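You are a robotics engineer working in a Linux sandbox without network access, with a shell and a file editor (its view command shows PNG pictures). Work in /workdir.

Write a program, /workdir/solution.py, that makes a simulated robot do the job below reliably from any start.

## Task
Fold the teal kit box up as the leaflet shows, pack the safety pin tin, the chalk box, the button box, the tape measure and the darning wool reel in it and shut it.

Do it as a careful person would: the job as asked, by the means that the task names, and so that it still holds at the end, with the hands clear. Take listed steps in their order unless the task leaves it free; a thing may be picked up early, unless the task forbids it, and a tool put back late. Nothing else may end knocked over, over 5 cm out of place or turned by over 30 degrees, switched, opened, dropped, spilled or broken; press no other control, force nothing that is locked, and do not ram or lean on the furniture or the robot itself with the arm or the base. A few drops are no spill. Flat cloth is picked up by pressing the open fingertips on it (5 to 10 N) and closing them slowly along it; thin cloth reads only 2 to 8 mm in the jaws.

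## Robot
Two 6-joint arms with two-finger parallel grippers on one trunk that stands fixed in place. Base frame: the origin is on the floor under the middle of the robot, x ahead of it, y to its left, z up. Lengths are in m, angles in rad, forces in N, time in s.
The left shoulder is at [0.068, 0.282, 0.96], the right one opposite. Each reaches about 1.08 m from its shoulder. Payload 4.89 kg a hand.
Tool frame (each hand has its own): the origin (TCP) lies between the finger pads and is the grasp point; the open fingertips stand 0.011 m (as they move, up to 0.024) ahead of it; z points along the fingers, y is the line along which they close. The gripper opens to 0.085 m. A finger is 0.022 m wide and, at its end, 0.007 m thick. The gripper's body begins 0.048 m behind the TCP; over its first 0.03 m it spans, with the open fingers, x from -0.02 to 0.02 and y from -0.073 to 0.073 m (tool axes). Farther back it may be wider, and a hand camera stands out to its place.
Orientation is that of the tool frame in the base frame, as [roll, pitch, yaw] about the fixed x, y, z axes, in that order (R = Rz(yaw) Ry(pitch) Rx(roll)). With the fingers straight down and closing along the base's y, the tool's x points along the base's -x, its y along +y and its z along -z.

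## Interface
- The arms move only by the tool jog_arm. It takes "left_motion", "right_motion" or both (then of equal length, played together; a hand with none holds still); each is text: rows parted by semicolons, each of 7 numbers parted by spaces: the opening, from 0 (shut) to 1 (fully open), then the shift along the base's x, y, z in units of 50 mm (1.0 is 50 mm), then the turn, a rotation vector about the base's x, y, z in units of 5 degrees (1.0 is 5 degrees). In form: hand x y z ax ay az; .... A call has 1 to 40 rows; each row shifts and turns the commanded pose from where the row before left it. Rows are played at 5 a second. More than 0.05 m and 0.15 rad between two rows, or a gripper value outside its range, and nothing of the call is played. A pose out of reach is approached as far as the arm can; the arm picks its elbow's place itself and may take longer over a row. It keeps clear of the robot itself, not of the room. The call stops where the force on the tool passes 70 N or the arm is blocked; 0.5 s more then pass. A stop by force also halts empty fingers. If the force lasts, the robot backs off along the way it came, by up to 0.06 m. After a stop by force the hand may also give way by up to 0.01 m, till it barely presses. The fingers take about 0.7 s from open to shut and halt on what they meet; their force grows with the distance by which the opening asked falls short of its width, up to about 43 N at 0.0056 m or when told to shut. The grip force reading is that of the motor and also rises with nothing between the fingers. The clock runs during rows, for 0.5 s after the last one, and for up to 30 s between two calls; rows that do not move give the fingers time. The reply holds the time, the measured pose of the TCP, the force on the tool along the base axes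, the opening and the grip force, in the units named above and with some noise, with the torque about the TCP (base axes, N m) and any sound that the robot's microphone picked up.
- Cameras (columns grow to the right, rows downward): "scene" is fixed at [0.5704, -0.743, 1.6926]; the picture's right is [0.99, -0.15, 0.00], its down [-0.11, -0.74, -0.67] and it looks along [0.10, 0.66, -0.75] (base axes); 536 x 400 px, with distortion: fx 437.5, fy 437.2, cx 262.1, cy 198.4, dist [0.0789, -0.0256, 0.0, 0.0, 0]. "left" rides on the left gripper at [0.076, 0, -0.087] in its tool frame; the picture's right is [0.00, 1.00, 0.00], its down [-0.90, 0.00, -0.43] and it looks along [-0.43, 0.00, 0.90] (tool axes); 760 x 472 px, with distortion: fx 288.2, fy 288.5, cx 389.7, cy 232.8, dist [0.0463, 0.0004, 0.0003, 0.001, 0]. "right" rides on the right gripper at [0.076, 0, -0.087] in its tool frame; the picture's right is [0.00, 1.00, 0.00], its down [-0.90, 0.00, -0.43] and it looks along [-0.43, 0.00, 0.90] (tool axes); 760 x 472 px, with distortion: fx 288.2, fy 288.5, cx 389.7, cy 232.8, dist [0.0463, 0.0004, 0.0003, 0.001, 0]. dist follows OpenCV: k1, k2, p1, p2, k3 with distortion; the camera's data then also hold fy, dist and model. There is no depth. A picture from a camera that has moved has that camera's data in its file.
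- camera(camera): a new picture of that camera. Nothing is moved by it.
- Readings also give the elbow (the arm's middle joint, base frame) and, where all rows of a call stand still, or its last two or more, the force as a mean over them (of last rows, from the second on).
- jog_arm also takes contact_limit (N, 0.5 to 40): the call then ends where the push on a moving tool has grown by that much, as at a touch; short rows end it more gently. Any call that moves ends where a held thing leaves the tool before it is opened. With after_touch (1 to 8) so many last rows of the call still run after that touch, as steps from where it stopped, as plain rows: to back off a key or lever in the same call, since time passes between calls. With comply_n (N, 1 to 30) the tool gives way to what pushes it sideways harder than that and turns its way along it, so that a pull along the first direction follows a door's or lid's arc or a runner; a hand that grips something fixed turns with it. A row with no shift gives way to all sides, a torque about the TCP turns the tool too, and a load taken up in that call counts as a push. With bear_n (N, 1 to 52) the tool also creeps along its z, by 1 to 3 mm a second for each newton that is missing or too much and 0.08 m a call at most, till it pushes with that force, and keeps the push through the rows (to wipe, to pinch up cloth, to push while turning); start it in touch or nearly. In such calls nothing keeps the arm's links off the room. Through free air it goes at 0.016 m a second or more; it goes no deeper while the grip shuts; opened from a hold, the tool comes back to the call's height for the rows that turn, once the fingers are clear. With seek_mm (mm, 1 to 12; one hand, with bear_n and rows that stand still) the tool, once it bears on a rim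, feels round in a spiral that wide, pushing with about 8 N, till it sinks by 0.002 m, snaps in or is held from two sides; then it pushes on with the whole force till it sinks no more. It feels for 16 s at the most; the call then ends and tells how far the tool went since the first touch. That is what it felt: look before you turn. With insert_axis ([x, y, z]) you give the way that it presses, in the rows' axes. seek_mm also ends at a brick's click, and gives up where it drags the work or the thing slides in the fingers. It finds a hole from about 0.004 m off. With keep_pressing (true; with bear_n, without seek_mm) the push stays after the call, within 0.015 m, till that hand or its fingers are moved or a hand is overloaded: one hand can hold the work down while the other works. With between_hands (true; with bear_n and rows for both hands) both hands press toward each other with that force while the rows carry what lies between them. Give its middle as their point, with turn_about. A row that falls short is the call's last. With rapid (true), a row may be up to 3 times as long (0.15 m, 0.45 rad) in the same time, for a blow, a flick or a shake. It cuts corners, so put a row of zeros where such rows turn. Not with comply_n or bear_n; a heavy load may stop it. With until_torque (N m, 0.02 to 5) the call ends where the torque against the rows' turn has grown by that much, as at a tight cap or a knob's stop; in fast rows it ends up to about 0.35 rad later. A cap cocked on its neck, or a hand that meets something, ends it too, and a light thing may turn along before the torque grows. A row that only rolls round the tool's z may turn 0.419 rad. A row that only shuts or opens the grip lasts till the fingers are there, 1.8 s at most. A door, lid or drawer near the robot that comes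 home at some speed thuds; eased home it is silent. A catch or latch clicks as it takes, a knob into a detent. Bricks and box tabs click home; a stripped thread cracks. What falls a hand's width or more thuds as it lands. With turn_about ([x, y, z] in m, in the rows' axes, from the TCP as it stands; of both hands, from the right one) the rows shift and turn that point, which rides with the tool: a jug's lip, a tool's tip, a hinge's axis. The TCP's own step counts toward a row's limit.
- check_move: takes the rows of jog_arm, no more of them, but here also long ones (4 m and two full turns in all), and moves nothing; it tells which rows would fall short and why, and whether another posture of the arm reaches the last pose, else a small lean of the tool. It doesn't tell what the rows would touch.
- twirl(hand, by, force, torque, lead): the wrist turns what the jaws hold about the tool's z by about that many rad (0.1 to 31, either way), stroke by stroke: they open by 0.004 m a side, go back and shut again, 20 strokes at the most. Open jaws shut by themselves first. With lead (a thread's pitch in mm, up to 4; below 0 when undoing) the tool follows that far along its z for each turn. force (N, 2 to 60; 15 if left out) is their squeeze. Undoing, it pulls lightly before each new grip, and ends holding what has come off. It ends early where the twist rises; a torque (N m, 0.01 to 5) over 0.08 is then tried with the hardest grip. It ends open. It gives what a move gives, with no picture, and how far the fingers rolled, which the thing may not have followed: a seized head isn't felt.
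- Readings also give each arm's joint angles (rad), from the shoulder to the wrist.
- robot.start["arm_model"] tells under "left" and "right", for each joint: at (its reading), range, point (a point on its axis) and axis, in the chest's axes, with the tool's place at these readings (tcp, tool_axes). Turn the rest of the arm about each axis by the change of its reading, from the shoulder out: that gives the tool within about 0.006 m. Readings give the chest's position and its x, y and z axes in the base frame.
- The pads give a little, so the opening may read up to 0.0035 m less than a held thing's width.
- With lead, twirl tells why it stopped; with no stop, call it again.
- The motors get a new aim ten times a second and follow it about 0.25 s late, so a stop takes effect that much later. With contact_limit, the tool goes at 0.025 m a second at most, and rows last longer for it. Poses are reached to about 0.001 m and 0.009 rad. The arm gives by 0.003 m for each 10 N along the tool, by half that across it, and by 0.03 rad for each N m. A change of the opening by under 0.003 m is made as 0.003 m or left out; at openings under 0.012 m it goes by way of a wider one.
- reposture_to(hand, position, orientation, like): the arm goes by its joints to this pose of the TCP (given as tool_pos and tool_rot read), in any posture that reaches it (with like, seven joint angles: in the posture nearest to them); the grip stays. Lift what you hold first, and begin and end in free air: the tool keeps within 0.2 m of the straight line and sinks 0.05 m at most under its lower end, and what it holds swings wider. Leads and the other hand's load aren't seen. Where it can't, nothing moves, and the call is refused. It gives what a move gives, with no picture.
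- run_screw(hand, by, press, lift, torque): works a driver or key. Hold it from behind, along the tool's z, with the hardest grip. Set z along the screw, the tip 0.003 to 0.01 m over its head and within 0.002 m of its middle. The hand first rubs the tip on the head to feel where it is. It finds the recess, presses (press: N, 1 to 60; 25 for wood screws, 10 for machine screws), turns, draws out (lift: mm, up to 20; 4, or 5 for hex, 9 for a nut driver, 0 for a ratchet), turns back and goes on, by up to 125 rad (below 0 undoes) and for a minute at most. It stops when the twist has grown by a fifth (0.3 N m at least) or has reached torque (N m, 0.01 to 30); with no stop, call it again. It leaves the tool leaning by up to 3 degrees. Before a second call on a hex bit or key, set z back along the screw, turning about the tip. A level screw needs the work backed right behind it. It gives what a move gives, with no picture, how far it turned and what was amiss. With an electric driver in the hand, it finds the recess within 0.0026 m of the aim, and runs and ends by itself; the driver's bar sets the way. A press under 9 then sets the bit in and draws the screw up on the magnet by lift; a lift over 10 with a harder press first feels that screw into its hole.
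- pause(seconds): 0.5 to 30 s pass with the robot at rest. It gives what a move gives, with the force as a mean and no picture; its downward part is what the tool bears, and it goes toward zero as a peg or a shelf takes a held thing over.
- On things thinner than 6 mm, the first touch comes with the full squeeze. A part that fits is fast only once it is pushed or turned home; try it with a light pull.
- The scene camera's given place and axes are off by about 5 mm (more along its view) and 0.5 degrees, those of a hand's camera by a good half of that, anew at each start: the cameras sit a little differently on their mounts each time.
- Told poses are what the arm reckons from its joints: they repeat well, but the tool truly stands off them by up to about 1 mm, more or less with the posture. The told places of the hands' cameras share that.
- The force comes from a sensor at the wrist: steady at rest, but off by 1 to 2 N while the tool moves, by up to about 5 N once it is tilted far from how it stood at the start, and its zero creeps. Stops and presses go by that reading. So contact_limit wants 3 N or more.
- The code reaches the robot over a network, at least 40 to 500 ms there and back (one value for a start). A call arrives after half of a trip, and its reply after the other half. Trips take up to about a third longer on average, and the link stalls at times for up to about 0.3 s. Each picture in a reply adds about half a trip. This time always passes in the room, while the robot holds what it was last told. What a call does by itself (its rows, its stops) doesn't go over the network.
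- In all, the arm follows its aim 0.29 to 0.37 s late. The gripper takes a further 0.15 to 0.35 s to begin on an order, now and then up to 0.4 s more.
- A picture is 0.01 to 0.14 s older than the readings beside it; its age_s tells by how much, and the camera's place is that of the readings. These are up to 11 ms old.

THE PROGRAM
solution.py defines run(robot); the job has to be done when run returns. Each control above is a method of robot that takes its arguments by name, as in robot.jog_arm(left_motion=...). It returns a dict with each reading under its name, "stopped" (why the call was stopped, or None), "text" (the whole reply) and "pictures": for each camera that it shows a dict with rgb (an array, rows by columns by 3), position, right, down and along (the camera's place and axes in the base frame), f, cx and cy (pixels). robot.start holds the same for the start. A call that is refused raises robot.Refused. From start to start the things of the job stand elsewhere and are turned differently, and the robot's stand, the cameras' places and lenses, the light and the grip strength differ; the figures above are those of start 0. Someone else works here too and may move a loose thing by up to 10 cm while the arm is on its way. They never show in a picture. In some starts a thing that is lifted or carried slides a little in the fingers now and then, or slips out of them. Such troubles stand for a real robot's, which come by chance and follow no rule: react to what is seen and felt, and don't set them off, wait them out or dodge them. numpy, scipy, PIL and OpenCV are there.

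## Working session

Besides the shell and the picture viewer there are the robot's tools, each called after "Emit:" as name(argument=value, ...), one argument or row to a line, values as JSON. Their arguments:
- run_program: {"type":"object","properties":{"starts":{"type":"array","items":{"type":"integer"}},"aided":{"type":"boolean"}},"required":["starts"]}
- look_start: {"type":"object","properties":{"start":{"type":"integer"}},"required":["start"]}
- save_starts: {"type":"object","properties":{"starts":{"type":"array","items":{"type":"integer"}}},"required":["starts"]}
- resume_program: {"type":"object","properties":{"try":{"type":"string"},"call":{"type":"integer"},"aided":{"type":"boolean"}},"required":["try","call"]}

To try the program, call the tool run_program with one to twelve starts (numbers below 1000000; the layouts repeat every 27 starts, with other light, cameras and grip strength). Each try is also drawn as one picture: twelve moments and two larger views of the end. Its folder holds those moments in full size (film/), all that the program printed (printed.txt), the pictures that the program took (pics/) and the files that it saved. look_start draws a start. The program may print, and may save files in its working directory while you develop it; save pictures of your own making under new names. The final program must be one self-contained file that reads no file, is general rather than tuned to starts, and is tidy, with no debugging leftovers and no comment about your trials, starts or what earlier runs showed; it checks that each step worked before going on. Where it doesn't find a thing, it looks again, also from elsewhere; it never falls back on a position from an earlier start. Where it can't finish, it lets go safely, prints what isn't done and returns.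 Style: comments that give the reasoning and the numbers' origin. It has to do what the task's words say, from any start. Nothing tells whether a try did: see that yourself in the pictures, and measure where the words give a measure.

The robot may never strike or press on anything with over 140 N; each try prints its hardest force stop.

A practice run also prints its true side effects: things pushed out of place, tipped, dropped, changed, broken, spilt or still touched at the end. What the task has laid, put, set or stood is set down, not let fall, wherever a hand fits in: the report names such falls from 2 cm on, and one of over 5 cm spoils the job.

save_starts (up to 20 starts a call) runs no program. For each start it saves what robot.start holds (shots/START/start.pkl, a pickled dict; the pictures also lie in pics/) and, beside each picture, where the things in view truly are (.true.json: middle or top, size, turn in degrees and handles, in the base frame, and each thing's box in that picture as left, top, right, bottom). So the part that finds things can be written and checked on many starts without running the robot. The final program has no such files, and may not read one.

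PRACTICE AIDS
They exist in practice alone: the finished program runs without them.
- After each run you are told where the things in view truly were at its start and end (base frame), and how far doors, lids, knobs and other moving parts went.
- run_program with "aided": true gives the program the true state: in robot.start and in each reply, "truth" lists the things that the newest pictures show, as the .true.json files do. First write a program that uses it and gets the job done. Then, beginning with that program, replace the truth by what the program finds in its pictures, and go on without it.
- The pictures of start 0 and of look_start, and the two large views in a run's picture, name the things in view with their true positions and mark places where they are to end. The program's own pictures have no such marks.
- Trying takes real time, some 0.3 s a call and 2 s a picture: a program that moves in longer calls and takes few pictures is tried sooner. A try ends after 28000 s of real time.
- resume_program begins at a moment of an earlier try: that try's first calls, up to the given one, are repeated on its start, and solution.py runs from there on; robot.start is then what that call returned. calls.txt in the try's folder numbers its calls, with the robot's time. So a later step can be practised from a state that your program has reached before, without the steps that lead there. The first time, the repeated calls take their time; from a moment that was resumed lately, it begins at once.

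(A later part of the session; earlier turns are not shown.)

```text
truly, at the start (base frame, m): teal kit box middle [0.765, 0.131, 0.91], turned 180.0 degrees; safety pin tin middle [0.765, 0.425, 0.918], turned -86.0 degrees; teal kit box inside top [0.765, 0.13, 0.912], turned 180.0 degrees; chalk box middle [0.68, 0.425, 0.917], turned -93.0 degrees; button box middle [0.72, -0.305, 0.918], turned -85.0 degrees; tape measure middle [0.85, 0.425, 0.918], turned -90.0 degrees; darning wool reel middle [0.82, -0.305, 0.919], turned -90.0 degrees; teal kit box right lid wing middle [0.662, -0.093, 0.91], turned to 0.0 degrees (shut 90.0, open 0.0); teal kit box right back ear middle [0.652, 0.019, 0.91], turned to 0.0 degrees (shut 90.0, open 0.0); teal kit box right front ear middle [0.652, 0.244, 0.91], turned to -0.0 degrees (shut 90.0, open 0.0); teal kit box right side middle [0.652, 0.131, 0.91], turned to -0.0 degrees (shut 90.0, open 0.0); teal kit box lid middle [0.765, -0.09, 0.91], turned to 0.0 degrees (shut 90.0, open 0.0); teal kit box back wall middle [0.765, 0.018, 0.91], turned to -0.0 degrees (shut 90.0, open 0.0); teal kit box lid flap middle [0.765, -0.193, 0.91], turned to 0.0 degrees (shut 90.0, open 0.0); teal kit box wall top middle [0.765, 0.275, 0.91], turned to -0.0 degrees (shut 90.0, open 0.0); teal kit box inner wall middle [0.765, 0.304, 0.91], turned to -0.0 degrees (shut 90.0, open 0.0)
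truly, at the end (base frame, m): teal kit box middle [0.727, 0.132, 0.91], turned -178.0 degrees; teal kit box wall top middle [0.724, 0.216, 0.963], turned to 94.7 degrees (shut 90.0, open 0.0); teal kit box front wall middle [0.724, 0.219, 0.937], turned to 89.5 degrees (shut 90.0, open 0.0); teal kit box lid flap middle [0.725, 0.208, 0.941], turned to 88.0 degrees (shut 90.0, open 0.0); teal kit box right front ear middle [0.667, 0.214, 0.937], turned to 89.6 degrees (shut 90.0, open 0.0); teal kit box inner wall middle [0.724, 0.212, 0.937], turned to 84.6 degrees (shut 90.0, open 0.0); teal kit box back wall middle [0.73, 0.045, 0.937], turned to 88.4 degrees (shut 90.0, open 0.0); teal kit box lid middle [0.727, 0.126, 0.963], turned to 91.8 degrees (shut 90.0, open 0.0); teal kit box right back ear middle [0.673, 0.047, 0.937], turned to 89.5 degrees (shut 90.0, open 0.0); teal kit box right lid wing middle [0.644, 0.127, 0.943], turned to 88.0 degrees (shut 90.0, open 0.0); teal kit box right side middle [0.64, 0.129, 0.937], turned to 89.8 degrees (shut 90.0, open 0.0); teal kit box left lid wing middle [0.81, 0.132, 0.943], turned to 88.0 degrees (shut 90.0, open 0.0); teal kit box left side middle [0.814, 0.135, 0.937], turned to 89.8 degrees (shut 90.0, open 0.0); black project board middle [0.767, 0.06, 0.904], turned -90.0 degrees; leaflet middle [1.047, 0.104, 1.037], turned -84.0 degrees; clothes brush middle [0.96, 0.56, 0.918], turned -176.0 degrees
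truly, parts that move: teal kit box right lid wing turns from 90 (shut) to 0 (open) degrees: 0 at the start, 0 to 147.2 on the way, 88 at the end; teal kit box right back ear turns from 90 (shut) to 0 (open) degrees: 0 at the start, -53.1 to 146.8 on the way, 89.5 at the end; teal kit box right front ear turns from 90 (shut) to 0 (open) degrees: -0 at the start, -53.1 to 146.7 on the way, 89.6 at the end; teal kit box right side turns from 90 (shut) to 0 (open) degrees: -0 at the start, -0 to 153.4 on the way, 89.8 at the end; teal kit box lid turns from 90 (shut) to 0 (open) degrees: 0 at the start, 0 to 91.8 on the way, 91.8 at the end; teal kit box back wall turns from 90 (shut) to 0 (open) degrees: -0 at the start, -0.1 to 90.5 on the way, 88.4 at the end; teal kit box lid flap turns from 90 (shut) to 0 (open) degrees: 0 at the start, 0 to 106.9 on the way, 88 at the end; teal kit box wall top turns from 90 (shut) to 0 (open) degrees: -0 at the start, -0 to 97.7 on the way, 94.7 at the end
The box is folded, packed and shut.

start 326: the program ran to its end; ended at 647 s after 346 calls; force stops 1, the hardest at 83 N; side effects: none; picture: runs/055_start326/film.png
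truly, at the start (base frame, m): teal kit box middle [0.765, 0.132, 0.91], turned 180.0 degrees; safety pin tin middle [0.765, 0.425, 0.918], turned -86.0 degrees; teal kit box inside top [0.765, 0.13, 0.912], turned 180.0 degrees; chalk box middle [0.68, 0.425, 0.917], turned -93.0 degrees; button box middle [0.72, -0.305, 0.918], turned -85.0 degrees; tape measure middle [0.85, 0.425, 0.918], turned -90.0 degrees; darning wool reel middle [0.82, -0.305, 0.919], turned -90.0 degrees; teal kit box right front ear middle [0.652, 0.244, 0.91], turned to -0.0 degrees (shut 90.0, open 0.0); teal kit box right side middle [0.652, 0.132, 0.91], turned to -0.0 degrees (shut 90.0, open 0.0); teal kit box right lid wing middle [0.662, -0.093, 0.91], turned to 0.0 degrees (shut 90.0, open 0.0); teal kit box right back ear middle [0.652, 0.019, 0.91], turned to 0.0 degrees (shut 90.0, open 0.0); teal kit box inner wall middle [0.765, 0.304, 0.91], turned to -0.0 degrees (shut 90.0, open 0.0); teal kit box wall top middle [0.765, 0.275, 0.91], turned to -0.0 degrees (shut 90.0, open 0.0); teal kit box front wall middle [0.765, 0.245, 0.91], turned to -0.0 degrees (shut 90.0, open 0.0)
truly, at the end (base frame, m): teal kit box middle [0.731, 0.135, 0.91], turned -178.0 degrees; teal kit box wall top middle [0.729, 0.219, 0.963], turned to 93.9 degrees (shut 90.0, open 0.0); teal kit box front wall middle [0.729, 0.222, 0.937], turned to 89.5 degrees (shut 90.0, open 0.0); teal kit box lid flap middle [0.729, 0.211, 0.941], turned to 87.1 degrees (shut 90.0, open 0.0); teal kit box right front ear middle [0.672, 0.217, 0.937], turned to 89.6 degrees (shut 90.0, open 0.0); teal kit box inner wall middle [0.729, 0.215, 0.937], turned to 85.4 degrees (shut 90.0, open 0.0); teal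 kit box back wall middle [0.734, 0.048, 0.937], turned to 87.6 degrees (shut 90.0, open 0.0); teal kit box lid middle [0.732, 0.128, 0.963], turned to 92.6 degrees (shut 90.0, open 0.0); teal kit box right back ear middle [0.676, 0.05, 0.937], turned to 89.5 degrees (shut 90.0, open 0.0); teal kit box right lid wing middle [0.649, 0.129, 0.943], turned to 88.0 degrees (shut 90.0, open 0.0); teal kit box right side middle [0.645, 0.133, 0.937], turned to 89.7 degrees (shut 90.0, open 0.0); teal kit box left lid wing middle [0.814, 0.134, 0.943], turned to 88.0 degrees (shut 90.0, open 0.0); black project board middle [0.767, 0.06, 0.904], turned -90.0 degrees; teal kit box left side middle [0.818, 0.138, 0.937], turned to 89.7 degrees (shut 90.0, open 0.0); leaflet middle [1.068, 0.09, 1.037], turned -94.0 degrees; clothes brush middle [0.96, 0.56, 0.918], turned -176.0 degrees
truly, parts that move: teal kit box right front ear turns from 90 (shut) to 0 (open) degrees: -0 at the start, -52.8 to 146.8 on the way, 89.6 at the end; teal kit box right side turns from 90 (shut) to 0 (open) degrees: -0 at the start, -0 to 153.3 on the way, 89.7 at the end; teal kit box right lid wing turns from 90 (shut) to 0 (open) degrees: 0 at the start, 0 to 147.5 on the way, 88 at the end; teal kit box right back ear turns from 90 (shut) to 0 (open) degrees: 0 at the start, -52.7 to 145.3 on the way, 89.5 at the end; teal kit box inner wall turns from 90 (shut) to 0 (open) degrees: -0 at the start, -0 to 109.4 on the way, 85.4 at the end; teal kit box wall top turns from 90 (shut) to 0 (open) degrees: -0 at the start, -0 to 97.8 on the way, 93.9 at the end; teal kit box front wall turns from 90 (shut) to 0 (open) degrees: -0 at the start, -0 to 90.8 on the way, 89.5 at the end; teal kit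 box lid turns from 90 (shut) to 0 (open) degrees: 0 at the start, -0.1 to 92.6 on the way, 92.6 at the end
The box is folded, packed and shut.

start 332: the program ran to its end; ended at 617 s after 357 calls; force stops 0; side effects: none; picture: runs/055_start332/film.png
truly, at the start (base frame, m): teal kit box middle [0.765, 0.082, 0.91], turned 180.0 degrees; safety pin tin middle [0.765, 0.375, 0.918], turned -86.0 degrees; teal kit box inside top [0.765, 0.08, 0.912], turned 180.0 degrees; chalk box middle [0.68, 0.375, 0.917], turned -93.0 degrees; button box middle [0.72, -0.355, 0.918], turned -85.0 degrees; tape measure middle [0.85, 0.375, 0.918], turned -90.0 degrees; darning wool reel middle [0.82, -0.355, 0.919], turned -90.0 degrees; teal kit box right back ear middle [0.652, -0.031, 0.91], turned to 0.0 degrees (shut 90.0, open 0.0); teal kit box right lid wing middle [0.662, -0.143, 0.91], turned to 0.0 degrees (shut 90.0, open 0.0); teal kit box right front ear middle [0.652, 0.194, 0.91], turned to -0.0 degrees (shut 90.0, open 0.0); teal kit box right side middle [0.652, 0.082, 0.91], turned to -0.0 degrees (shut 90.0, open 0.0); teal kit box lid middle [0.765, -0.14, 0.91], turned to 0.0 degrees (shut 90.0, open 0.0); teal kit box back wall middle [0.765, -0.032, 0.91], turned to -0.0 degrees (shut 90.0, open 0.0); teal kit box inner wall middle [0.765, 0.254, 0.91], turned to -0.0 degrees (shut 90.0, open 0.0); teal kit box wall top middle [0.765, 0.225, 0.91], turned to -0.0 degrees (shut 90.0, open 0.0); black project board middle [0.765, 0.01, 0.904], turned -90.0 degrees
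truly, at the end (base frame, m): teal kit box middle [0.734, 0.081, 0.91], turned -178.0 degrees; teal kit box wall top middle [0.732, 0.165, 0.963], turned to 91.8 degrees (shut 90.0, open 0.0); teal kit box front wall middle [0.732, 0.168, 0.937], turned to 89.5 degrees (shut 90.0, open 0.0); teal kit box lid flap middle [0.732, 0.157, 0.941], turned to 87.2 degrees (shut 90.0, open 0.0); teal kit box right front ear middle [0.675, 0.163, 0.937], turned to 89.6 degrees (shut 90.0, open 0.0); teal kit box inner wall middle [0.732, 0.161, 0.937], turned to 87.4 degrees (shut 90.0, open 0.0); teal kit box back wall middle [0.737, -0.006, 0.937], turned to 87.6 degrees (shut 90.0, open 0.0); teal kit box lid middle [0.734, 0.074, 0.963], turned to 92.5 degrees (shut 90.0, open 0.0); teal kit box right back ear middle [0.679, -0.003, 0.937], turned to 89.5 degrees (shut 90.0, open 0.0); teal kit box right lid wing middle [0.652, 0.076, 0.943], turned to 88.0 degrees (shut 90.0, open 0.0); teal kit box right side middle [0.648, 0.079, 0.937], turned to 89.4 degrees (shut 90.0, open 0.0); teal kit box left lid wing middle [0.817, 0.08, 0.943], turned to 88.0 degrees (shut 90.0, open 0.0); teal kit box left side middle [0.821, 0.084, 0.937], turned to 89.4 degrees (shut 90.0, open 0.0); black project board middle [0.766, 0.01, 0.904], turned -90.0 degrees; leaflet middle [1.069, 0.099, 1.037], turned -97.0 degrees; clothes brush middle [0.96, 0.51, 0.918], turned -176.0 degrees
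truly, parts that move: teal kit box right back ear turns from 90 (shut) to 0 (open) degrees: 0 at the start, -51.6 to 144.3 on the way, 89.5 at the end; teal kit box right lid wing turns from 90 (shut) to 0 (open) degrees: 0 at the start, 0 to 148.1 on the way, 88 at the end; teal kit box right front ear turns from 90 (shut) to 0 (open) degrees: -0 at the start, -51.6 to 146.8 on the way, 89.6 at the end; teal kit box right side turns from 90 (shut) to 0 (open) degrees: -0 at the start, -0 to 152.9 on the way, 89.4 at the end; teal kit box lid turns from 90 (shut) to 0 (open) degrees: 0 at the start, -0.1 to 92.5 on the way, 92.5 at the end; teal kit box back wall turns from 90 (shut) to 0 (open) degrees: -0 at the start, -0.1 to 90.5 on the way, 87.6 at the end; teal kit box inner wall turns from 90 (shut) to 0 (open) degrees: -0 at the start, -0 to 109.5 on the way, 87.4 at the end; teal kit box wall top turns from 90 (shut) to 0 (open) degrees: -0 at the start, -0 to 97.1 on the way, 91.8 at the end
The box is folded, packed and shut.

start 334: the program ran to its end; ended at 752 s after 330 calls; force stops 0; side effects: none; picture: runs/055_start334/film.png
truly, at the start (base frame, m): teal kit box middle [0.715, 0.031, 0.91], turned 180.0 degrees; safety pin tin middle [0.715, 0.325, 0.918], turned -86.0 degrees; teal kit box inside top [0.715, 0.03, 0.912], turned 180.0 degrees; chalk box middle [0.63, 0.325, 0.917], turned -93.0 degrees; button box middle [0.67, -0.405, 0.918], turned -85.0 degrees; tape measure middle [0.8, 0.325, 0.918], turned -90.0 degrees; darning wool reel middle [0.77, -0.405, 0.919], turned -90.0 degrees; teal kit box right lid wing middle [0.612, -0.193, 0.91], turned to 0.0 degrees (shut 90.0, open 0.0); teal kit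 box right back ear middle [0.602, -0.081, 0.91], turned to 0.0 degrees (shut 90.0, open 0.0); teal kit box lid middle [0.715, -0.19, 0.91], turned to 0.0 degrees (shut 90.0, open 0.0); teal kit box lid flap middle [0.715, -0.293, 0.91], turned to 0.0 degrees (shut 90.0, open 0.0); teal kit box back wall middle [0.715, -0.082, 0.91], turned to -0.0 degrees (shut 90.0, open 0.0); teal kit box right front ear middle [0.602, 0.144, 0.91], turned to -0.0 degrees (shut 90.0, open 0.0); teal kit box right side middle [0.602, 0.031, 0.91], turned to -0.0 degrees (shut 90.0, open 0.0); black project board middle [0.715, -0.04, 0.904], turned -90.0 degrees; teal kit box left lid wing middle [0.818, -0.193, 0.91], turned to 0.0 degrees (shut 90.0, open 0.0)
truly, at the end (base frame, m): teal kit box middle [0.679, 0.027, 0.91], turned 180.0 degrees; teal kit box wall top middle [0.679, 0.111, 0.963], turned to 92.8 degrees (shut 90.0, open 0.0); teal kit box front wall middle [0.679, 0.114, 0.937], turned to 89.5 degrees (shut 90.0, open 0.0); teal kit box lid flap middle [0.679, 0.103, 0.941], turned to 87.0 degrees (shut 90.0, open 0.0); teal kit box right front ear middle [0.622, 0.111, 0.937], turned to 89.6 degrees (shut 90.0, open 0.0); teal kit box inner wall middle [0.679, 0.107, 0.937], turned to 86.6 degrees (shut 90.0, open 0.0); teal kit box back wall middle [0.679, -0.06, 0.937], turned to 87.6 degrees (shut 90.0, open 0.0); teal kit box right back ear middle [0.622, -0.056, 0.937], turned to 89.5 degrees (shut 90.0, open 0.0); teal kit box lid middle [0.679, 0.02, 0.963], turned to 92.6 degrees (shut 90.0, open 0.0); teal kit box right lid wing middle [0.597, 0.024, 0.943], turned to 88.0 degrees (shut 90.0, open 0.0); teal kit box right side middle [0.593, 0.027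, 0.937], turned to 89.5 degrees (shut 90.0, open 0.0); teal kit box left side middle [0.766, 0.027, 0.937], turned to 89.5 degrees (shut 90.0, open 0.0); black project board middle [0.717, -0.04, 0.904], turned -90.0 degrees; leaflet middle [1.001, 0.027, 1.037], turned -96.0 degrees; clothes brush middle [0.91, 0.46, 0.918], turned -176.0 degrees
truly, parts that move: teal kit box right lid wing turns from 90 (shut) to 0 (open) degrees: 0 at the start, 0 to 145.7 on the way, 88 at the end; teal kit box right back ear turns from 90 (shut) to 0 (open) degrees: 0 at the start, -50.6 to 144.4 on the way, 89.5 at the end; teal kit box lid turns from 90 (shut) to 0 (open) degrees: 0 at the start, -0.1 to 92.6 on the way, 92.6 at the end; teal kit box lid flap turns from 90 (shut) to 0 (open) degrees: 0 at the start, -0.7 to 104.5 on the way, 87 at the end; teal kit box back wall turns from 90 (shut) to 0 (open) degrees: -0 at the start, -0 to 90.5 on the way, 87.6 at the end; teal kit box right front ear turns from 90 (shut) to 0 (open) degrees: -0 at the start, -50.6 to 146.2 on the way, 89.6 at the end; teal kit box right side turns from 90 (shut) to 0 (open) degrees: -0 at the start, -0 to 152.6 on the way, 89.5 at the end; teal kit box left lid wing turns from 90 (shut) to 0 (open) degrees: 0 at the start, 0 to 148.5 on the way, 86.4 at the end
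The box is folded, packed and shut.

start 338: the program ran to its end; ended at 675 s after 379 calls; force stops 0; side effects: none; picture: runs/055_start338/film.png
truly, at the start (base frame, m): teal kit box middle [0.765, -0.019, 0.91], turned 180.0 degrees; safety pin tin middle [0.765, 0.275, 0.918], turned -86.0 degrees; teal kit box inside top [0.765, -0.02, 0.912], turned 180.0 degrees; chalk box middle [0.68, 0.275, 0.917], turned -93.0 degrees; button box middle [0.72, -0.455, 0.918], turned -85.0 degrees; tape measure middle [0.85, 0.275, 0.918], turned -90.0 degrees; darning wool reel middle [0.82, -0.455, 0.919], turned -90.0 degrees; teal kit box right lid wing middle [0.662, -0.243, 0.91], turned to 0.0 degrees (shut 90.0, open 0.0); teal kit box right front ear middle [0.652, 0.094, 0.91], turned to -0.0 degrees (shut 90.0, open 0.0); teal kit box right back ear middle [0.652, -0.131, 0.91], turned to 0.0 degrees (shut 90.0, open 0.0); teal kit box inner wall middle [0.765, 0.154, 0.91], turned to -0.0 degrees (shut 90.0, open 0.0); teal kit box lid middle [0.765, -0.24, 0.91], turned to 0.0 degrees (shut 90.0, open 0.0); teal kit box lid flap middle [0.765, -0.343, 0.91], turned to 0.0 degrees (shut 90.0, open 0.0); teal kit box wall top middle [0.765, 0.125, 0.91], turned to -0.0 degrees (shut 90.0, open 0.0); teal kit box right side middle [0.652, -0.019, 0.91], turned to -0.0 degrees (shut 90.0, open 0.0); teal kit box front wall middle [0.765, 0.095, 0.91], turned to -0.0 degrees (shut 90.0, open 0.0)
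truly, at the end (base frame, m): teal kit box middle [0.73, -0.021, 0.91], turned 180.0 degrees; teal kit box wall top middle [0.731, 0.063, 0.963], turned to 94.1 degrees (shut 90.0, open 0.0); teal kit box front wall middle [0.731, 0.066, 0.937], turned to 89.5 degrees (shut 90.0, open 0.0); teal kit box lid flap middle [0.731, 0.055, 0.941], turned to 87.1 degrees (shut 90.0, open 0.0); teal kit box right front ear middle [0.673, 0.063, 0.937], turned to 89.6 degrees (shut 90.0, open 0.0); teal kit box inner wall middle [0.731, 0.059, 0.937], turned to 85.2 degrees (shut 90.0, open 0.0); teal kit box back wall middle [0.73, -0.108, 0.937], turned to 87.6 degrees (shut 90.0, open 0.0); teal kit box lid middle [0.73, -0.028, 0.963], turned to 92.6 degrees (shut 90.0, open 0.0); teal kit box right back ear middle [0.673, -0.104, 0.937], turned to 89.5 degrees (shut 90.0, open 0.0); teal kit box right lid wing middle [0.648, -0.024, 0.943], turned to 88.0 degrees (shut 90.0, open 0.0); teal kit box right side middle [0.644, -0.02, 0.937], turned to 89.7 degrees (shut 90.0, open 0.0); teal kit box left lid wing middle [0.813, -0.025, 0.943], turned to 88.0 degrees (shut 90.0, open 0.0); teal kit box left side middle [0.817, -0.021, 0.937], turned to 89.7 degrees (shut 90.0, open 0.0); black project board middle [0.767, -0.09, 0.904], turned -90.0 degrees; leaflet middle [1.068, -0.059, 1.037], turned -94.0 degrees; clothes brush middle [0.96, 0.41, 0.918], turned -176.0 degrees
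truly, parts that move: teal kit box right lid wing turns from 90 (shut) to 0 (open) degrees: 0 at the start, 0 to 146.9 on the way, 88 at the end; teal kit box right front ear turns from 90 (shut) to 0 (open) degrees: -0 at the start, -56.4 to 147 on the way, 89.6 at the end; teal kit box right back ear turns from 90 (shut) to 0 (open) degrees: 0 at the start, -56.3 to 145.4 on the way, 89.5 at the end; teal kit box inner wall turns from 90 (shut) to 0 (open) degrees: -0 at the start, -0 to 109.5 on the way, 85.2 at the end; teal kit box lid turns from 90 (shut) to 0 (open) degrees: 0 at the start, 0 to 92.6 on the way, 92.6 at the end; teal kit box lid flap turns from 90 (shut) to 0 (open) degrees: 0 at the start, -0.1 to 104.3 on the way, 87.1 at the end; teal kit box wall top turns from 90 (shut) to 0 (open) degrees: -0 at the start, -0 to 97.9 on the way, 94.1 at the end; teal kit box right side turns from 90 (shut) to 0 (open) degrees: -0 at the start, -0 to 154.3 on the way, 89.7 at the end
The box is folded, packed and shut.

start 341: the program ran to its end; ended at 601 s after 332 calls; force stops 0; side effects: none; picture: runs/055_start341/film.png
truly, at the start (base frame, m): teal kit box middle [0.715, 0.032, 0.91], turned 180.0 degrees; safety pin tin middle [0.715, 0.325, 0.918], turned -86.0 degrees; teal kit box inside top [0.715, 0.03, 0.912], turned 180.0 degrees; chalk box middle [0.63, 0.325, 0.917], turned -93.0 degrees; button box middle [0.67, -0.405, 0.918], turned -85.0 degrees; tape measure middle [0.8, 0.325, 0.918], turned -90.0 degrees; darning wool reel middle [0.77, -0.405, 0.919], turned -90.0 degrees; teal kit box right front ear middle [0.602, 0.144, 0.91], turned to -0.0 degrees (shut 90.0, open 0.0); teal kit box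 inner wall middle [0.715, 0.204, 0.91], turned to -0.0 degrees (shut 90.0, open 0.0); teal kit box wall top middle [0.715, 0.175, 0.91], turned to -0.0 degrees (shut 90.0, open 0.0); teal kit box right side middle [0.602, 0.032, 0.91], turned to -0.0 degrees (shut 90.0, open 0.0); teal kit box front wall middle [0.715, 0.145, 0.91], turned to -0.0 degrees (shut 90.0, open 0.0); teal kit box right back ear middle [0.602, -0.081, 0.91], turned to 0.0 degrees (shut 90.0, open 0.0); teal kit box left front ear middle [0.828, 0.144, 0.91], turned to -0.0 degrees (shut 90.0, open 0.0); teal kit box right lid wing middle [0.612, -0.193, 0.91], turned to 0.0 degrees (shut 90.0, open 0.0); black project board middle [0.715, -0.04, 0.904], turned -90.0 degrees
truly, at the end (base frame, m): teal kit box middle [0.676, 0.03, 0.91], turned -179.0 degrees; teal kit box wall top middle [0.675, 0.113, 0.963], turned to 93.2 degrees (shut 90.0, open 0.0); teal kit box front wall middle [0.675, 0.117, 0.937], turned to 89.5 degrees (shut 90.0, open 0.0); teal kit box lid flap middle [0.675, 0.105, 0.941], turned to 86.3 degrees (shut 90.0, open 0.0); teal kit box right front ear middle [0.617, 0.112, 0.937], turned to 89.6 degrees (shut 90.0, open 0.0); teal kit box inner wall middle [0.675, 0.11, 0.937], turned to 86.8 degrees (shut 90.0, open 0.0); teal kit box back wall middle [0.678, -0.058, 0.937], turned to 87.6 degrees (shut 90.0, open 0.0); teal kit box right back ear middle [0.62, -0.054, 0.937], turned to 89.5 degrees (shut 90.0, open 0.0); teal kit box lid middle [0.676, 0.023, 0.963], turned to 92.6 degrees (shut 90.0, open 0.0); teal kit box right lid wing middle [0.593, 0.025, 0.943], turned to 88.0 degrees (shut 90.0, open 0.0); teal kit box right side middle [0.589,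 0.029, 0.937], turned to 89.6 degrees (shut 90.0, open 0.0); teal kit box left lid wing middle [0.759, 0.027, 0.943], turned to 88.0 degrees (shut 90.0, open 0.0); teal kit box left side middle [0.763, 0.031, 0.937], turned to 89.7 degrees (shut 90.0, open 0.0); black project board middle [0.717, -0.04, 0.904], turned -90.0 degrees; leaflet middle [1.011, 0.042, 1.037], turned -99.0 degrees; clothes brush middle [0.91, 0.46, 0.918], turned -176.0 degrees
truly, parts that move: teal kit box right front ear turns from 90 (shut) to 0 (open) degrees: -0 at the start, -50.9 to 147.5 on the way, 89.6 at the end; teal kit box inner wall turns from 90 (shut) to 0 (open) degrees: -0 at the start, -0 to 123.2 on the way, 86.8 at the end; teal kit box wall top turns from 90 (shut) to 0 (open) degrees: -0 at the start, -0 to 94.5 on the way, 93.2 at the end; teal kit box right side turns from 90 (shut) to 0 (open) degrees: -0 at the start, -0 to 152.7 on the way, 89.6 at the end; teal kit box front wall turns from 90 (shut) to 0 (open) degrees: -0 at the start, -0 to 90.8 on the way, 89.5 at the end; teal kit box right back ear turns from 90 (shut) to 0 (open) degrees: 0 at the start, -50.8 to 147 on the way, 89.5 at the end; teal kit box left front ear turns from 90 (shut) to 0 (open) degrees: -0 at the start, -51.2 to 146.9 on the way, 89.6 at the end; teal kit box right lid wing turns from 90 (shut) to 0 (open) degrees: 0 at the start, 0 to 145.7 on the way, 88 at the end
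The box is folded, packed and shut.

start 342: the program ran to its end; ended at 689 s after 378 calls; force stops 0; side effects: none; picture: runs/055_start342/film.png
truly, at the start (base frame, m): teal kit box middle [0.715, 0.031, 0.91], turned 180.0 degrees; safety pin tin middle [0.715, 0.325, 0.918], turned -86.0 degrees; teal kit box inside top [0.715, 0.03, 0.912], turned 180.0 degrees; chalk box middle [0.63, 0.325, 0.917], turned -93.0 degrees; button box middle [0.67, -0.405, 0.918], turned -85.0 degrees; tape measure middle [0.8, 0.325, 0.918], turned -90.0 degrees; darning wool reel middle [0.77, -0.405, 0.919], turned -90.0 degrees; teal kit box right front ear middle [0.602, 0.144, 0.91], turned to -0.0 degrees (shut 90.0, open 0.0); teal kit box right lid wing middle [0.612, -0.193, 0.91], turned to 0.0 degrees (shut 90.0, open 0.0); teal kit box inner wall middle [0.715, 0.204, 0.91], turned to -0.0 degrees (shut 90.0, open 0.0); teal kit box wall top middle [0.715, 0.175, 0.91], turned to -0.0 degrees (shut 90.0, open 0.0); teal kit box right side middle [0.602, 0.031, 0.91], turned to -0.0 degrees (shut 90.0, open 0.0); teal kit box front wall middle [0.715, 0.145, 0.91], turned to -0.0 degrees (shut 90.0, open 0.0); teal kit box right back ear middle [0.602, -0.081, 0.91], turned to 0.0 degrees (shut 90.0, open 0.0); teal kit box lid middle [0.715, -0.19, 0.91], turned to 0.0 degrees (shut 90.0, open 0.0); teal kit box lid flap middle [0.715, -0.293, 0.91], turned to 0.0 degrees (shut 90.0, open 0.0)
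truly, at the end (base frame, m): teal kit box middle [0.679, 0.033, 0.91], turned -178.0 degrees; teal kit box wall top middle [0.676, 0.117, 0.963], turned to 94.7 degrees (shut 90.0, open 0.0); teal kit box front wall middle [0.676, 0.12, 0.937], turned to 89.5 degrees (shut 90.0, open 0.0); teal kit box right front ear middle [0.619, 0.115, 0.937], turned to 89.6 degrees (shut 90.0, open 0.0); teal kit box lid flap middle [0.677, 0.109, 0.941], turned to 87.1 degrees (shut 90.0, open 0.0); teal kit box inner wall middle [0.676, 0.113, 0.937], turned to 84.5 degrees (shut 90.0, open 0.0); teal kit box back wall middle [0.682, -0.054, 0.937], turned to 87.6 degrees (shut 90.0, open 0.0); teal kit box lid middle [0.679, 0.026, 0.963], turned to 92.6 degrees (shut 90.0, open 0.0); teal kit box right back ear middle [0.625, -0.052, 0.937], turned to 89.5 degrees (shut 90.0, open 0.0); teal kit box right lid wing middle [0.597, 0.027, 0.943], turned to 88.0 degrees (shut 90.0, open 0.0); teal kit box right side middle [0.593, 0.03, 0.937], turned to 89.8 degrees (shut 90.0, open 0.0); teal kit box left lid wing middle [0.762, 0.032, 0.943], turned to 88.0 degrees (shut 90.0, open 0.0); black project board middle [0.717, -0.04, 0.904], turned -90.0 degrees; teal kit box left side middle [0.766, 0.036, 0.937], turned to 89.8 degrees (shut 90.0, open 0.0); leaflet middle [1.004, 0.05, 1.037], turned -89.0 degrees; clothes brush middle [0.91, 0.46, 0.918], turned -176.0 degrees
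truly, parts that move: teal kit box right front ear turns from 90 (shut) to 0 (open) degrees: -0 at the start, -49.8 to 145.1 on the way, 89.6 at the end; teal kit box right lid wing turns from 90 (shut) to 0 (open) degrees: 0 at the start, 0 to 147.7 on the way, 88 at the end; teal kit box inner wall turns from 90 (shut) to 0 (open) degrees: -0 at the start, -0 to 106.5 on the way, 84.5 at the end; teal kit box wall top turns from 90 (shut) to 0 (open) degrees: -0 at the start, -0 to 97.1 on the way, 94.7 at the end; teal kit box right side turns from 90 (shut) to 0 (open) degrees: -0 at the start, -0 to 152.4 on the way, 89.8 at the end; teal kit box front wall turns from 90 (shut) to 0 (open) degrees: -0 at the start, -0 to 90.6 on the way, 89.5 at the end; teal kit box right back ear turns from 90 (shut) to 0 (open) degrees: 0 at the start, -49.7 to 146.3 on the way, 89.5 at the end; teal kit box lid turns from 90 (shut) to 0 (open) degrees: 0 at the start, 0 to 92.6 on the way, 92.6 at the end
The box is folded, packed and shut.

start 348: the program ran to its end; ended at 574 s after 330 calls; force stops 0; side effects: none; picture: runs/055_start348/film.png
truly, at the start (base frame, m): teal kit box middle [0.715, 0.031, 0.91], turned 180.0 degrees; safety pin tin middle [0.715, 0.325, 0.918], turned -86.0 degrees; teal kit box inside top [0.715, 0.03, 0.912], turned 180.0 degrees; chalk box middle [0.63, 0.325, 0.917], turned -93.0 degrees; button box middle [0.67, -0.405, 0.918], turned -85.0 degrees; tape measure middle [0.8, 0.325, 0.918], turned -90.0 degrees; darning wool reel middle [0.77, -0.405, 0.919], turned -90.0 degrees; teal kit box right lid wing middle [0.612, -0.193, 0.91], turned to 0.0 degrees (shut 90.0, open 0.0); teal kit box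 right back ear middle [0.602, -0.081, 0.91], turned to 0.0 degrees (shut 90.0, open 0.0); teal kit box right front ear middle [0.602, 0.144, 0.91], turned to -0.0 degrees (shut 90.0, open 0.0); teal kit box lid middle [0.715, -0.19, 0.91], turned to 0.0 degrees (shut 90.0, open 0.0); teal kit box lid flap middle [0.715, -0.293, 0.91], turned to 0.0 degrees (shut 90.0, open 0.0); teal kit box back wall middle [0.715, -0.082, 0.91], turned to -0.0 degrees (shut 90.0, open 0.0); teal kit box inner wall middle [0.715, 0.204, 0.91], turned to -0.0 degrees (shut 90.0, open 0.0); teal kit box wall top middle [0.715, 0.175, 0.91], turned to -0.0 degrees (shut 90.0, open 0.0); teal kit box right side middle [0.602, 0.031, 0.91], turned to -0.0 degrees (shut 90.0, open 0.0)
truly, at the end (base frame, m): teal kit box middle [0.679, 0.031, 0.91], turned -178.0 degrees; teal kit box wall top middle [0.677, 0.115, 0.963], turned to 93.6 degrees (shut 90.0, open 0.0); teal kit box front wall middle [0.676, 0.118, 0.937], turned to 89.5 degrees (shut 90.0, open 0.0); teal kit box right front ear middle [0.619, 0.113, 0.937], turned to 89.6 degrees (shut 90.0, open 0.0); teal kit box lid flap middle [0.677, 0.106, 0.941], turned to 87.2 degrees (shut 90.0, open 0.0); teal kit box inner wall middle [0.677, 0.111, 0.937], turned to 85.7 degrees (shut 90.0, open 0.0); teal kit box back wall middle [0.682, -0.056, 0.937], turned to 87.6 degrees (shut 90.0, open 0.0); teal kit box right back ear middle [0.625, -0.054, 0.937], turned to 89.5 degrees (shut 90.0, open 0.0); teal kit box lid middle [0.68, 0.024, 0.963], turned to 92.5 degrees (shut 90.0, open 0.0); teal kit box right lid wing middle [0.597, 0.025, 0.943], turned to 88.0 degrees (shut 90.0, open 0.0); teal kit box right side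 middle [0.593, 0.028, 0.937], turned to 89.6 degrees (shut 90.0, open 0.0); teal kit box left lid wing middle [0.762, 0.03, 0.943], turned to 88.0 degrees (shut 90.0, open 0.0); teal kit box left side middle [0.766, 0.034, 0.937], turned to 89.6 degrees (shut 90.0, open 0.0); black project board middle [0.716, -0.04, 0.904], turned -90.0 degrees; leaflet middle [1.008, 0.026, 1.037], turned -86.0 degrees; clothes brush middle [0.91, 0.46, 0.918], turned -176.0 degrees
truly, parts that move: teal kit box right lid wing turns from 90 (shut) to 0 (open) degrees: 0 at the start, 0 to 147.8 on the way, 88 at the end; teal kit box right back ear turns from 90 (shut) to 0 (open) degrees: 0 at the start, -57.6 to 145.7 on the way, 89.5 at the end; teal kit box right front ear turns from 90 (shut) to 0 (open) degrees: -0 at the start, -57.7 to 145.1 on the way, 89.6 at the end; teal kit box lid turns from 90 (shut) to 0 (open) degrees: 0 at the start, -0.1 to 92.5 on the way, 92.5 at the end; teal kit box lid flap turns from 90 (shut) to 0 (open) degrees: 0 at the start, 0 to 106.4 on the way, 87.2 at the end; teal kit box back wall turns from 90 (shut) to 0 (open) degrees: -0 at the start, -0.1 to 90.5 on the way, 87.6 at the end; teal kit box inner wall turns from 90 (shut) to 0 (open) degrees: -0 at the start, -0 to 108.6 on the way, 85.7 at the end; teal kit box wall top turns from 90 (shut) to 0 (open) degrees: -0 at the start, -0 to 97.3 on the way, 93.6 at the end
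The box is folded, packed and shut.

start 349: the program ran to its end; ended at 595 s after 332 calls; force stops 0; side effects: none; picture: runs/055_start349/film.png
truly, at the start (base frame, m): teal kit box middle [0.714, 0.045, 0.91], turned 180.0 degrees; safety pin tin middle [0.715, 0.338, 0.918], turned -86.0 degrees; teal kit box inside top [0.714, 0.043, 0.912], turned 180.0 degrees; chalk box middle [0.63, 0.339, 0.917], turned -93.0 degrees; button box middle [0.667, -0.391, 0.918], turned -85.0 degrees; tape measure middle [0.8, 0.338, 0.918], turned -90.0 degrees; darning wool reel middle [0.767, -0.392, 0.919], turned -90.0 degrees; teal kit box right lid wing middle [0.61, -0.179, 0.91], turned to 0.0 degrees (shut 90.0, open 0.0); teal kit box right back ear middle [0.6, -0.067, 0.91], turned to 0.0 degrees (shut 90.0, open 0.0); teal kit box right front ear middle [0.601, 0.158, 0.91], turned to -0.0 degrees (shut 90.0, open 0.0); teal kit box lid middle [0.713, -0.176, 0.91], turned to 0.0 degrees (shut 90.0, open 0.0); teal kit box lid flap middle [0.712, -0.279, 0.91], turned to 0.0 degrees (shut 90.0, open 0.0); teal kit box back wall middle [0.713, -0.068, 0.91], turned to -0.0 degrees (shut 90.0, open 0.0); teal kit box inner wall middle [0.714, 0.218, 0.91], turned to -0.0 degrees (shut 90.0, open 0.0); teal kit box right side middle [0.601, 0.046, 0.91], turned to -0.0 degrees (shut 90.0, open 0.0); teal kit box wall top middle [0.714, 0.188, 0.91], turned to -0.0 degrees (shut 90.0, open 0.0)
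truly, at the end (base frame, m): teal kit box middle [0.674, 0.044, 0.91], turned 179.0 degrees; teal kit box wall top middle [0.676, 0.128, 0.963], turned to 93.1 degrees (shut 90.0, open 0.0); teal kit box front wall middle [0.676, 0.131, 0.937], turned to 89.5 degrees (shut 90.0, open 0.0); teal kit box lid flap middle [0.676, 0.12, 0.941], turned to 88.1 degrees (shut 90.0, open 0.0); teal kit box right front ear middle [0.619, 0.129, 0.937], turned to 89.6 degrees (shut 90.0, open 0.0); teal kit box inner wall middle [0.676, 0.124, 0.937], turned to 86.1 degrees (shut 90.0, open 0.0); teal kit box back wall middle [0.673, -0.043, 0.937], turned to 88.4 degrees (shut 90.0, open 0.0); teal kit box lid middle [0.674, 0.038, 0.963], turned to 91.8 degrees (shut 90.0, open 0.0); teal kit box right back ear middle [0.616, -0.038, 0.937], turned to 89.5 degrees (shut 90.0, open 0.0); teal kit box right lid wing middle [0.592, 0.043, 0.943], turned to 88.0 degrees (shut 90.0, open 0.0); teal kit box right side middle [0.588, 0.046, 0.937], turned to 89.6 degrees (shut 90.0, open 0.0); teal kit box left lid wing middle [0.757, 0.039, 0.943], turned to 88.0 degrees (shut 90.0, open 0.0); teal kit box left side middle [0.761, 0.042, 0.937], turned to 89.6 degrees (shut 90.0, open 0.0); black project board middle [0.715, -0.027, 0.904], turned -90.0 degrees; clothes brush middle [0.91, 0.46, 0.918], turned -176.0 degrees; leaflet middle [1.018, -0.015, 1.037], turned -90.0 degrees
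truly, parts that move: teal kit box right lid wing turns from 90 (shut) to 0 (open) degrees: 0 at the start, 0 to 145.6 on the way, 88 at the end; teal kit box right back ear turns from 90 (shut) to 0 (open) degrees: 0 at the start, -44 to 146.8 on the way, 89.5 at the end; teal kit box right front ear turns from 90 (shut) to 0 (open) degrees: -0 at the start, -44 to 146.7 on the way, 89.6 at the end; teal kit box lid turns from 90 (shut) to 0 (open) degrees: 0 at the start, -0.1 to 91.8 on the way, 91.8 at the end; teal kit box lid flap turns from 90 (shut) to 0 (open) degrees: 0 at the start, -0.4 to 106.9 on the way, 88.1 at the end; teal kit box back wall turns from 90 (shut) to 0 (open) degrees: -0 at the start, -0.1 to 90.5 on the way, 88.4 at the end; teal kit box inner wall turns from 90 (shut) to 0 (open) degrees: -0 at the start, -0 to 120.4 on the way, 86.1 at the end; teal kit box right side turns from 90 (shut) to 0 (open) degrees: -0 at the start, -0 to 150.9 on the way, 89.6 at the end
The box is folded, packed and shut.
```

```bash
cd /workdir && md5sum solution.py v/solution_final_c.py && wc -l solution.py && ls runs | tail -20 && cat runs/055_start326/printed.txt | head -80 && ls runs/055_start326 runs/055_start326/film
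```

```text
e15f166f188d12b2c32576dc743cca62  solution.py
e15f166f188d12b2c32576dc743cca62  v/solution_final_c.py
1669 solution.py
053_start222
053_start223
053_start225
053_start231
053_start234
053_start238
053_start242
054_start219
055_start326
055_start327
055_start332
055_start333
055_start334
055_start338
055_start341
055_start342
055_start344
055_start346
055_start348
055_start349
The box is folded, packed and shut.
runs/055_start326:
calls.txt
film
film.png
pics
printed.txt
solution.py

runs/055_start326/film:
00_0s.png
01_20s.png
02_48s.png
03_78s.png
04_115s.png
05_156s.png
06_214s.png
07_267s.png
08_345s.png
09_429s.png
10_532s.png
11_647s.png
```

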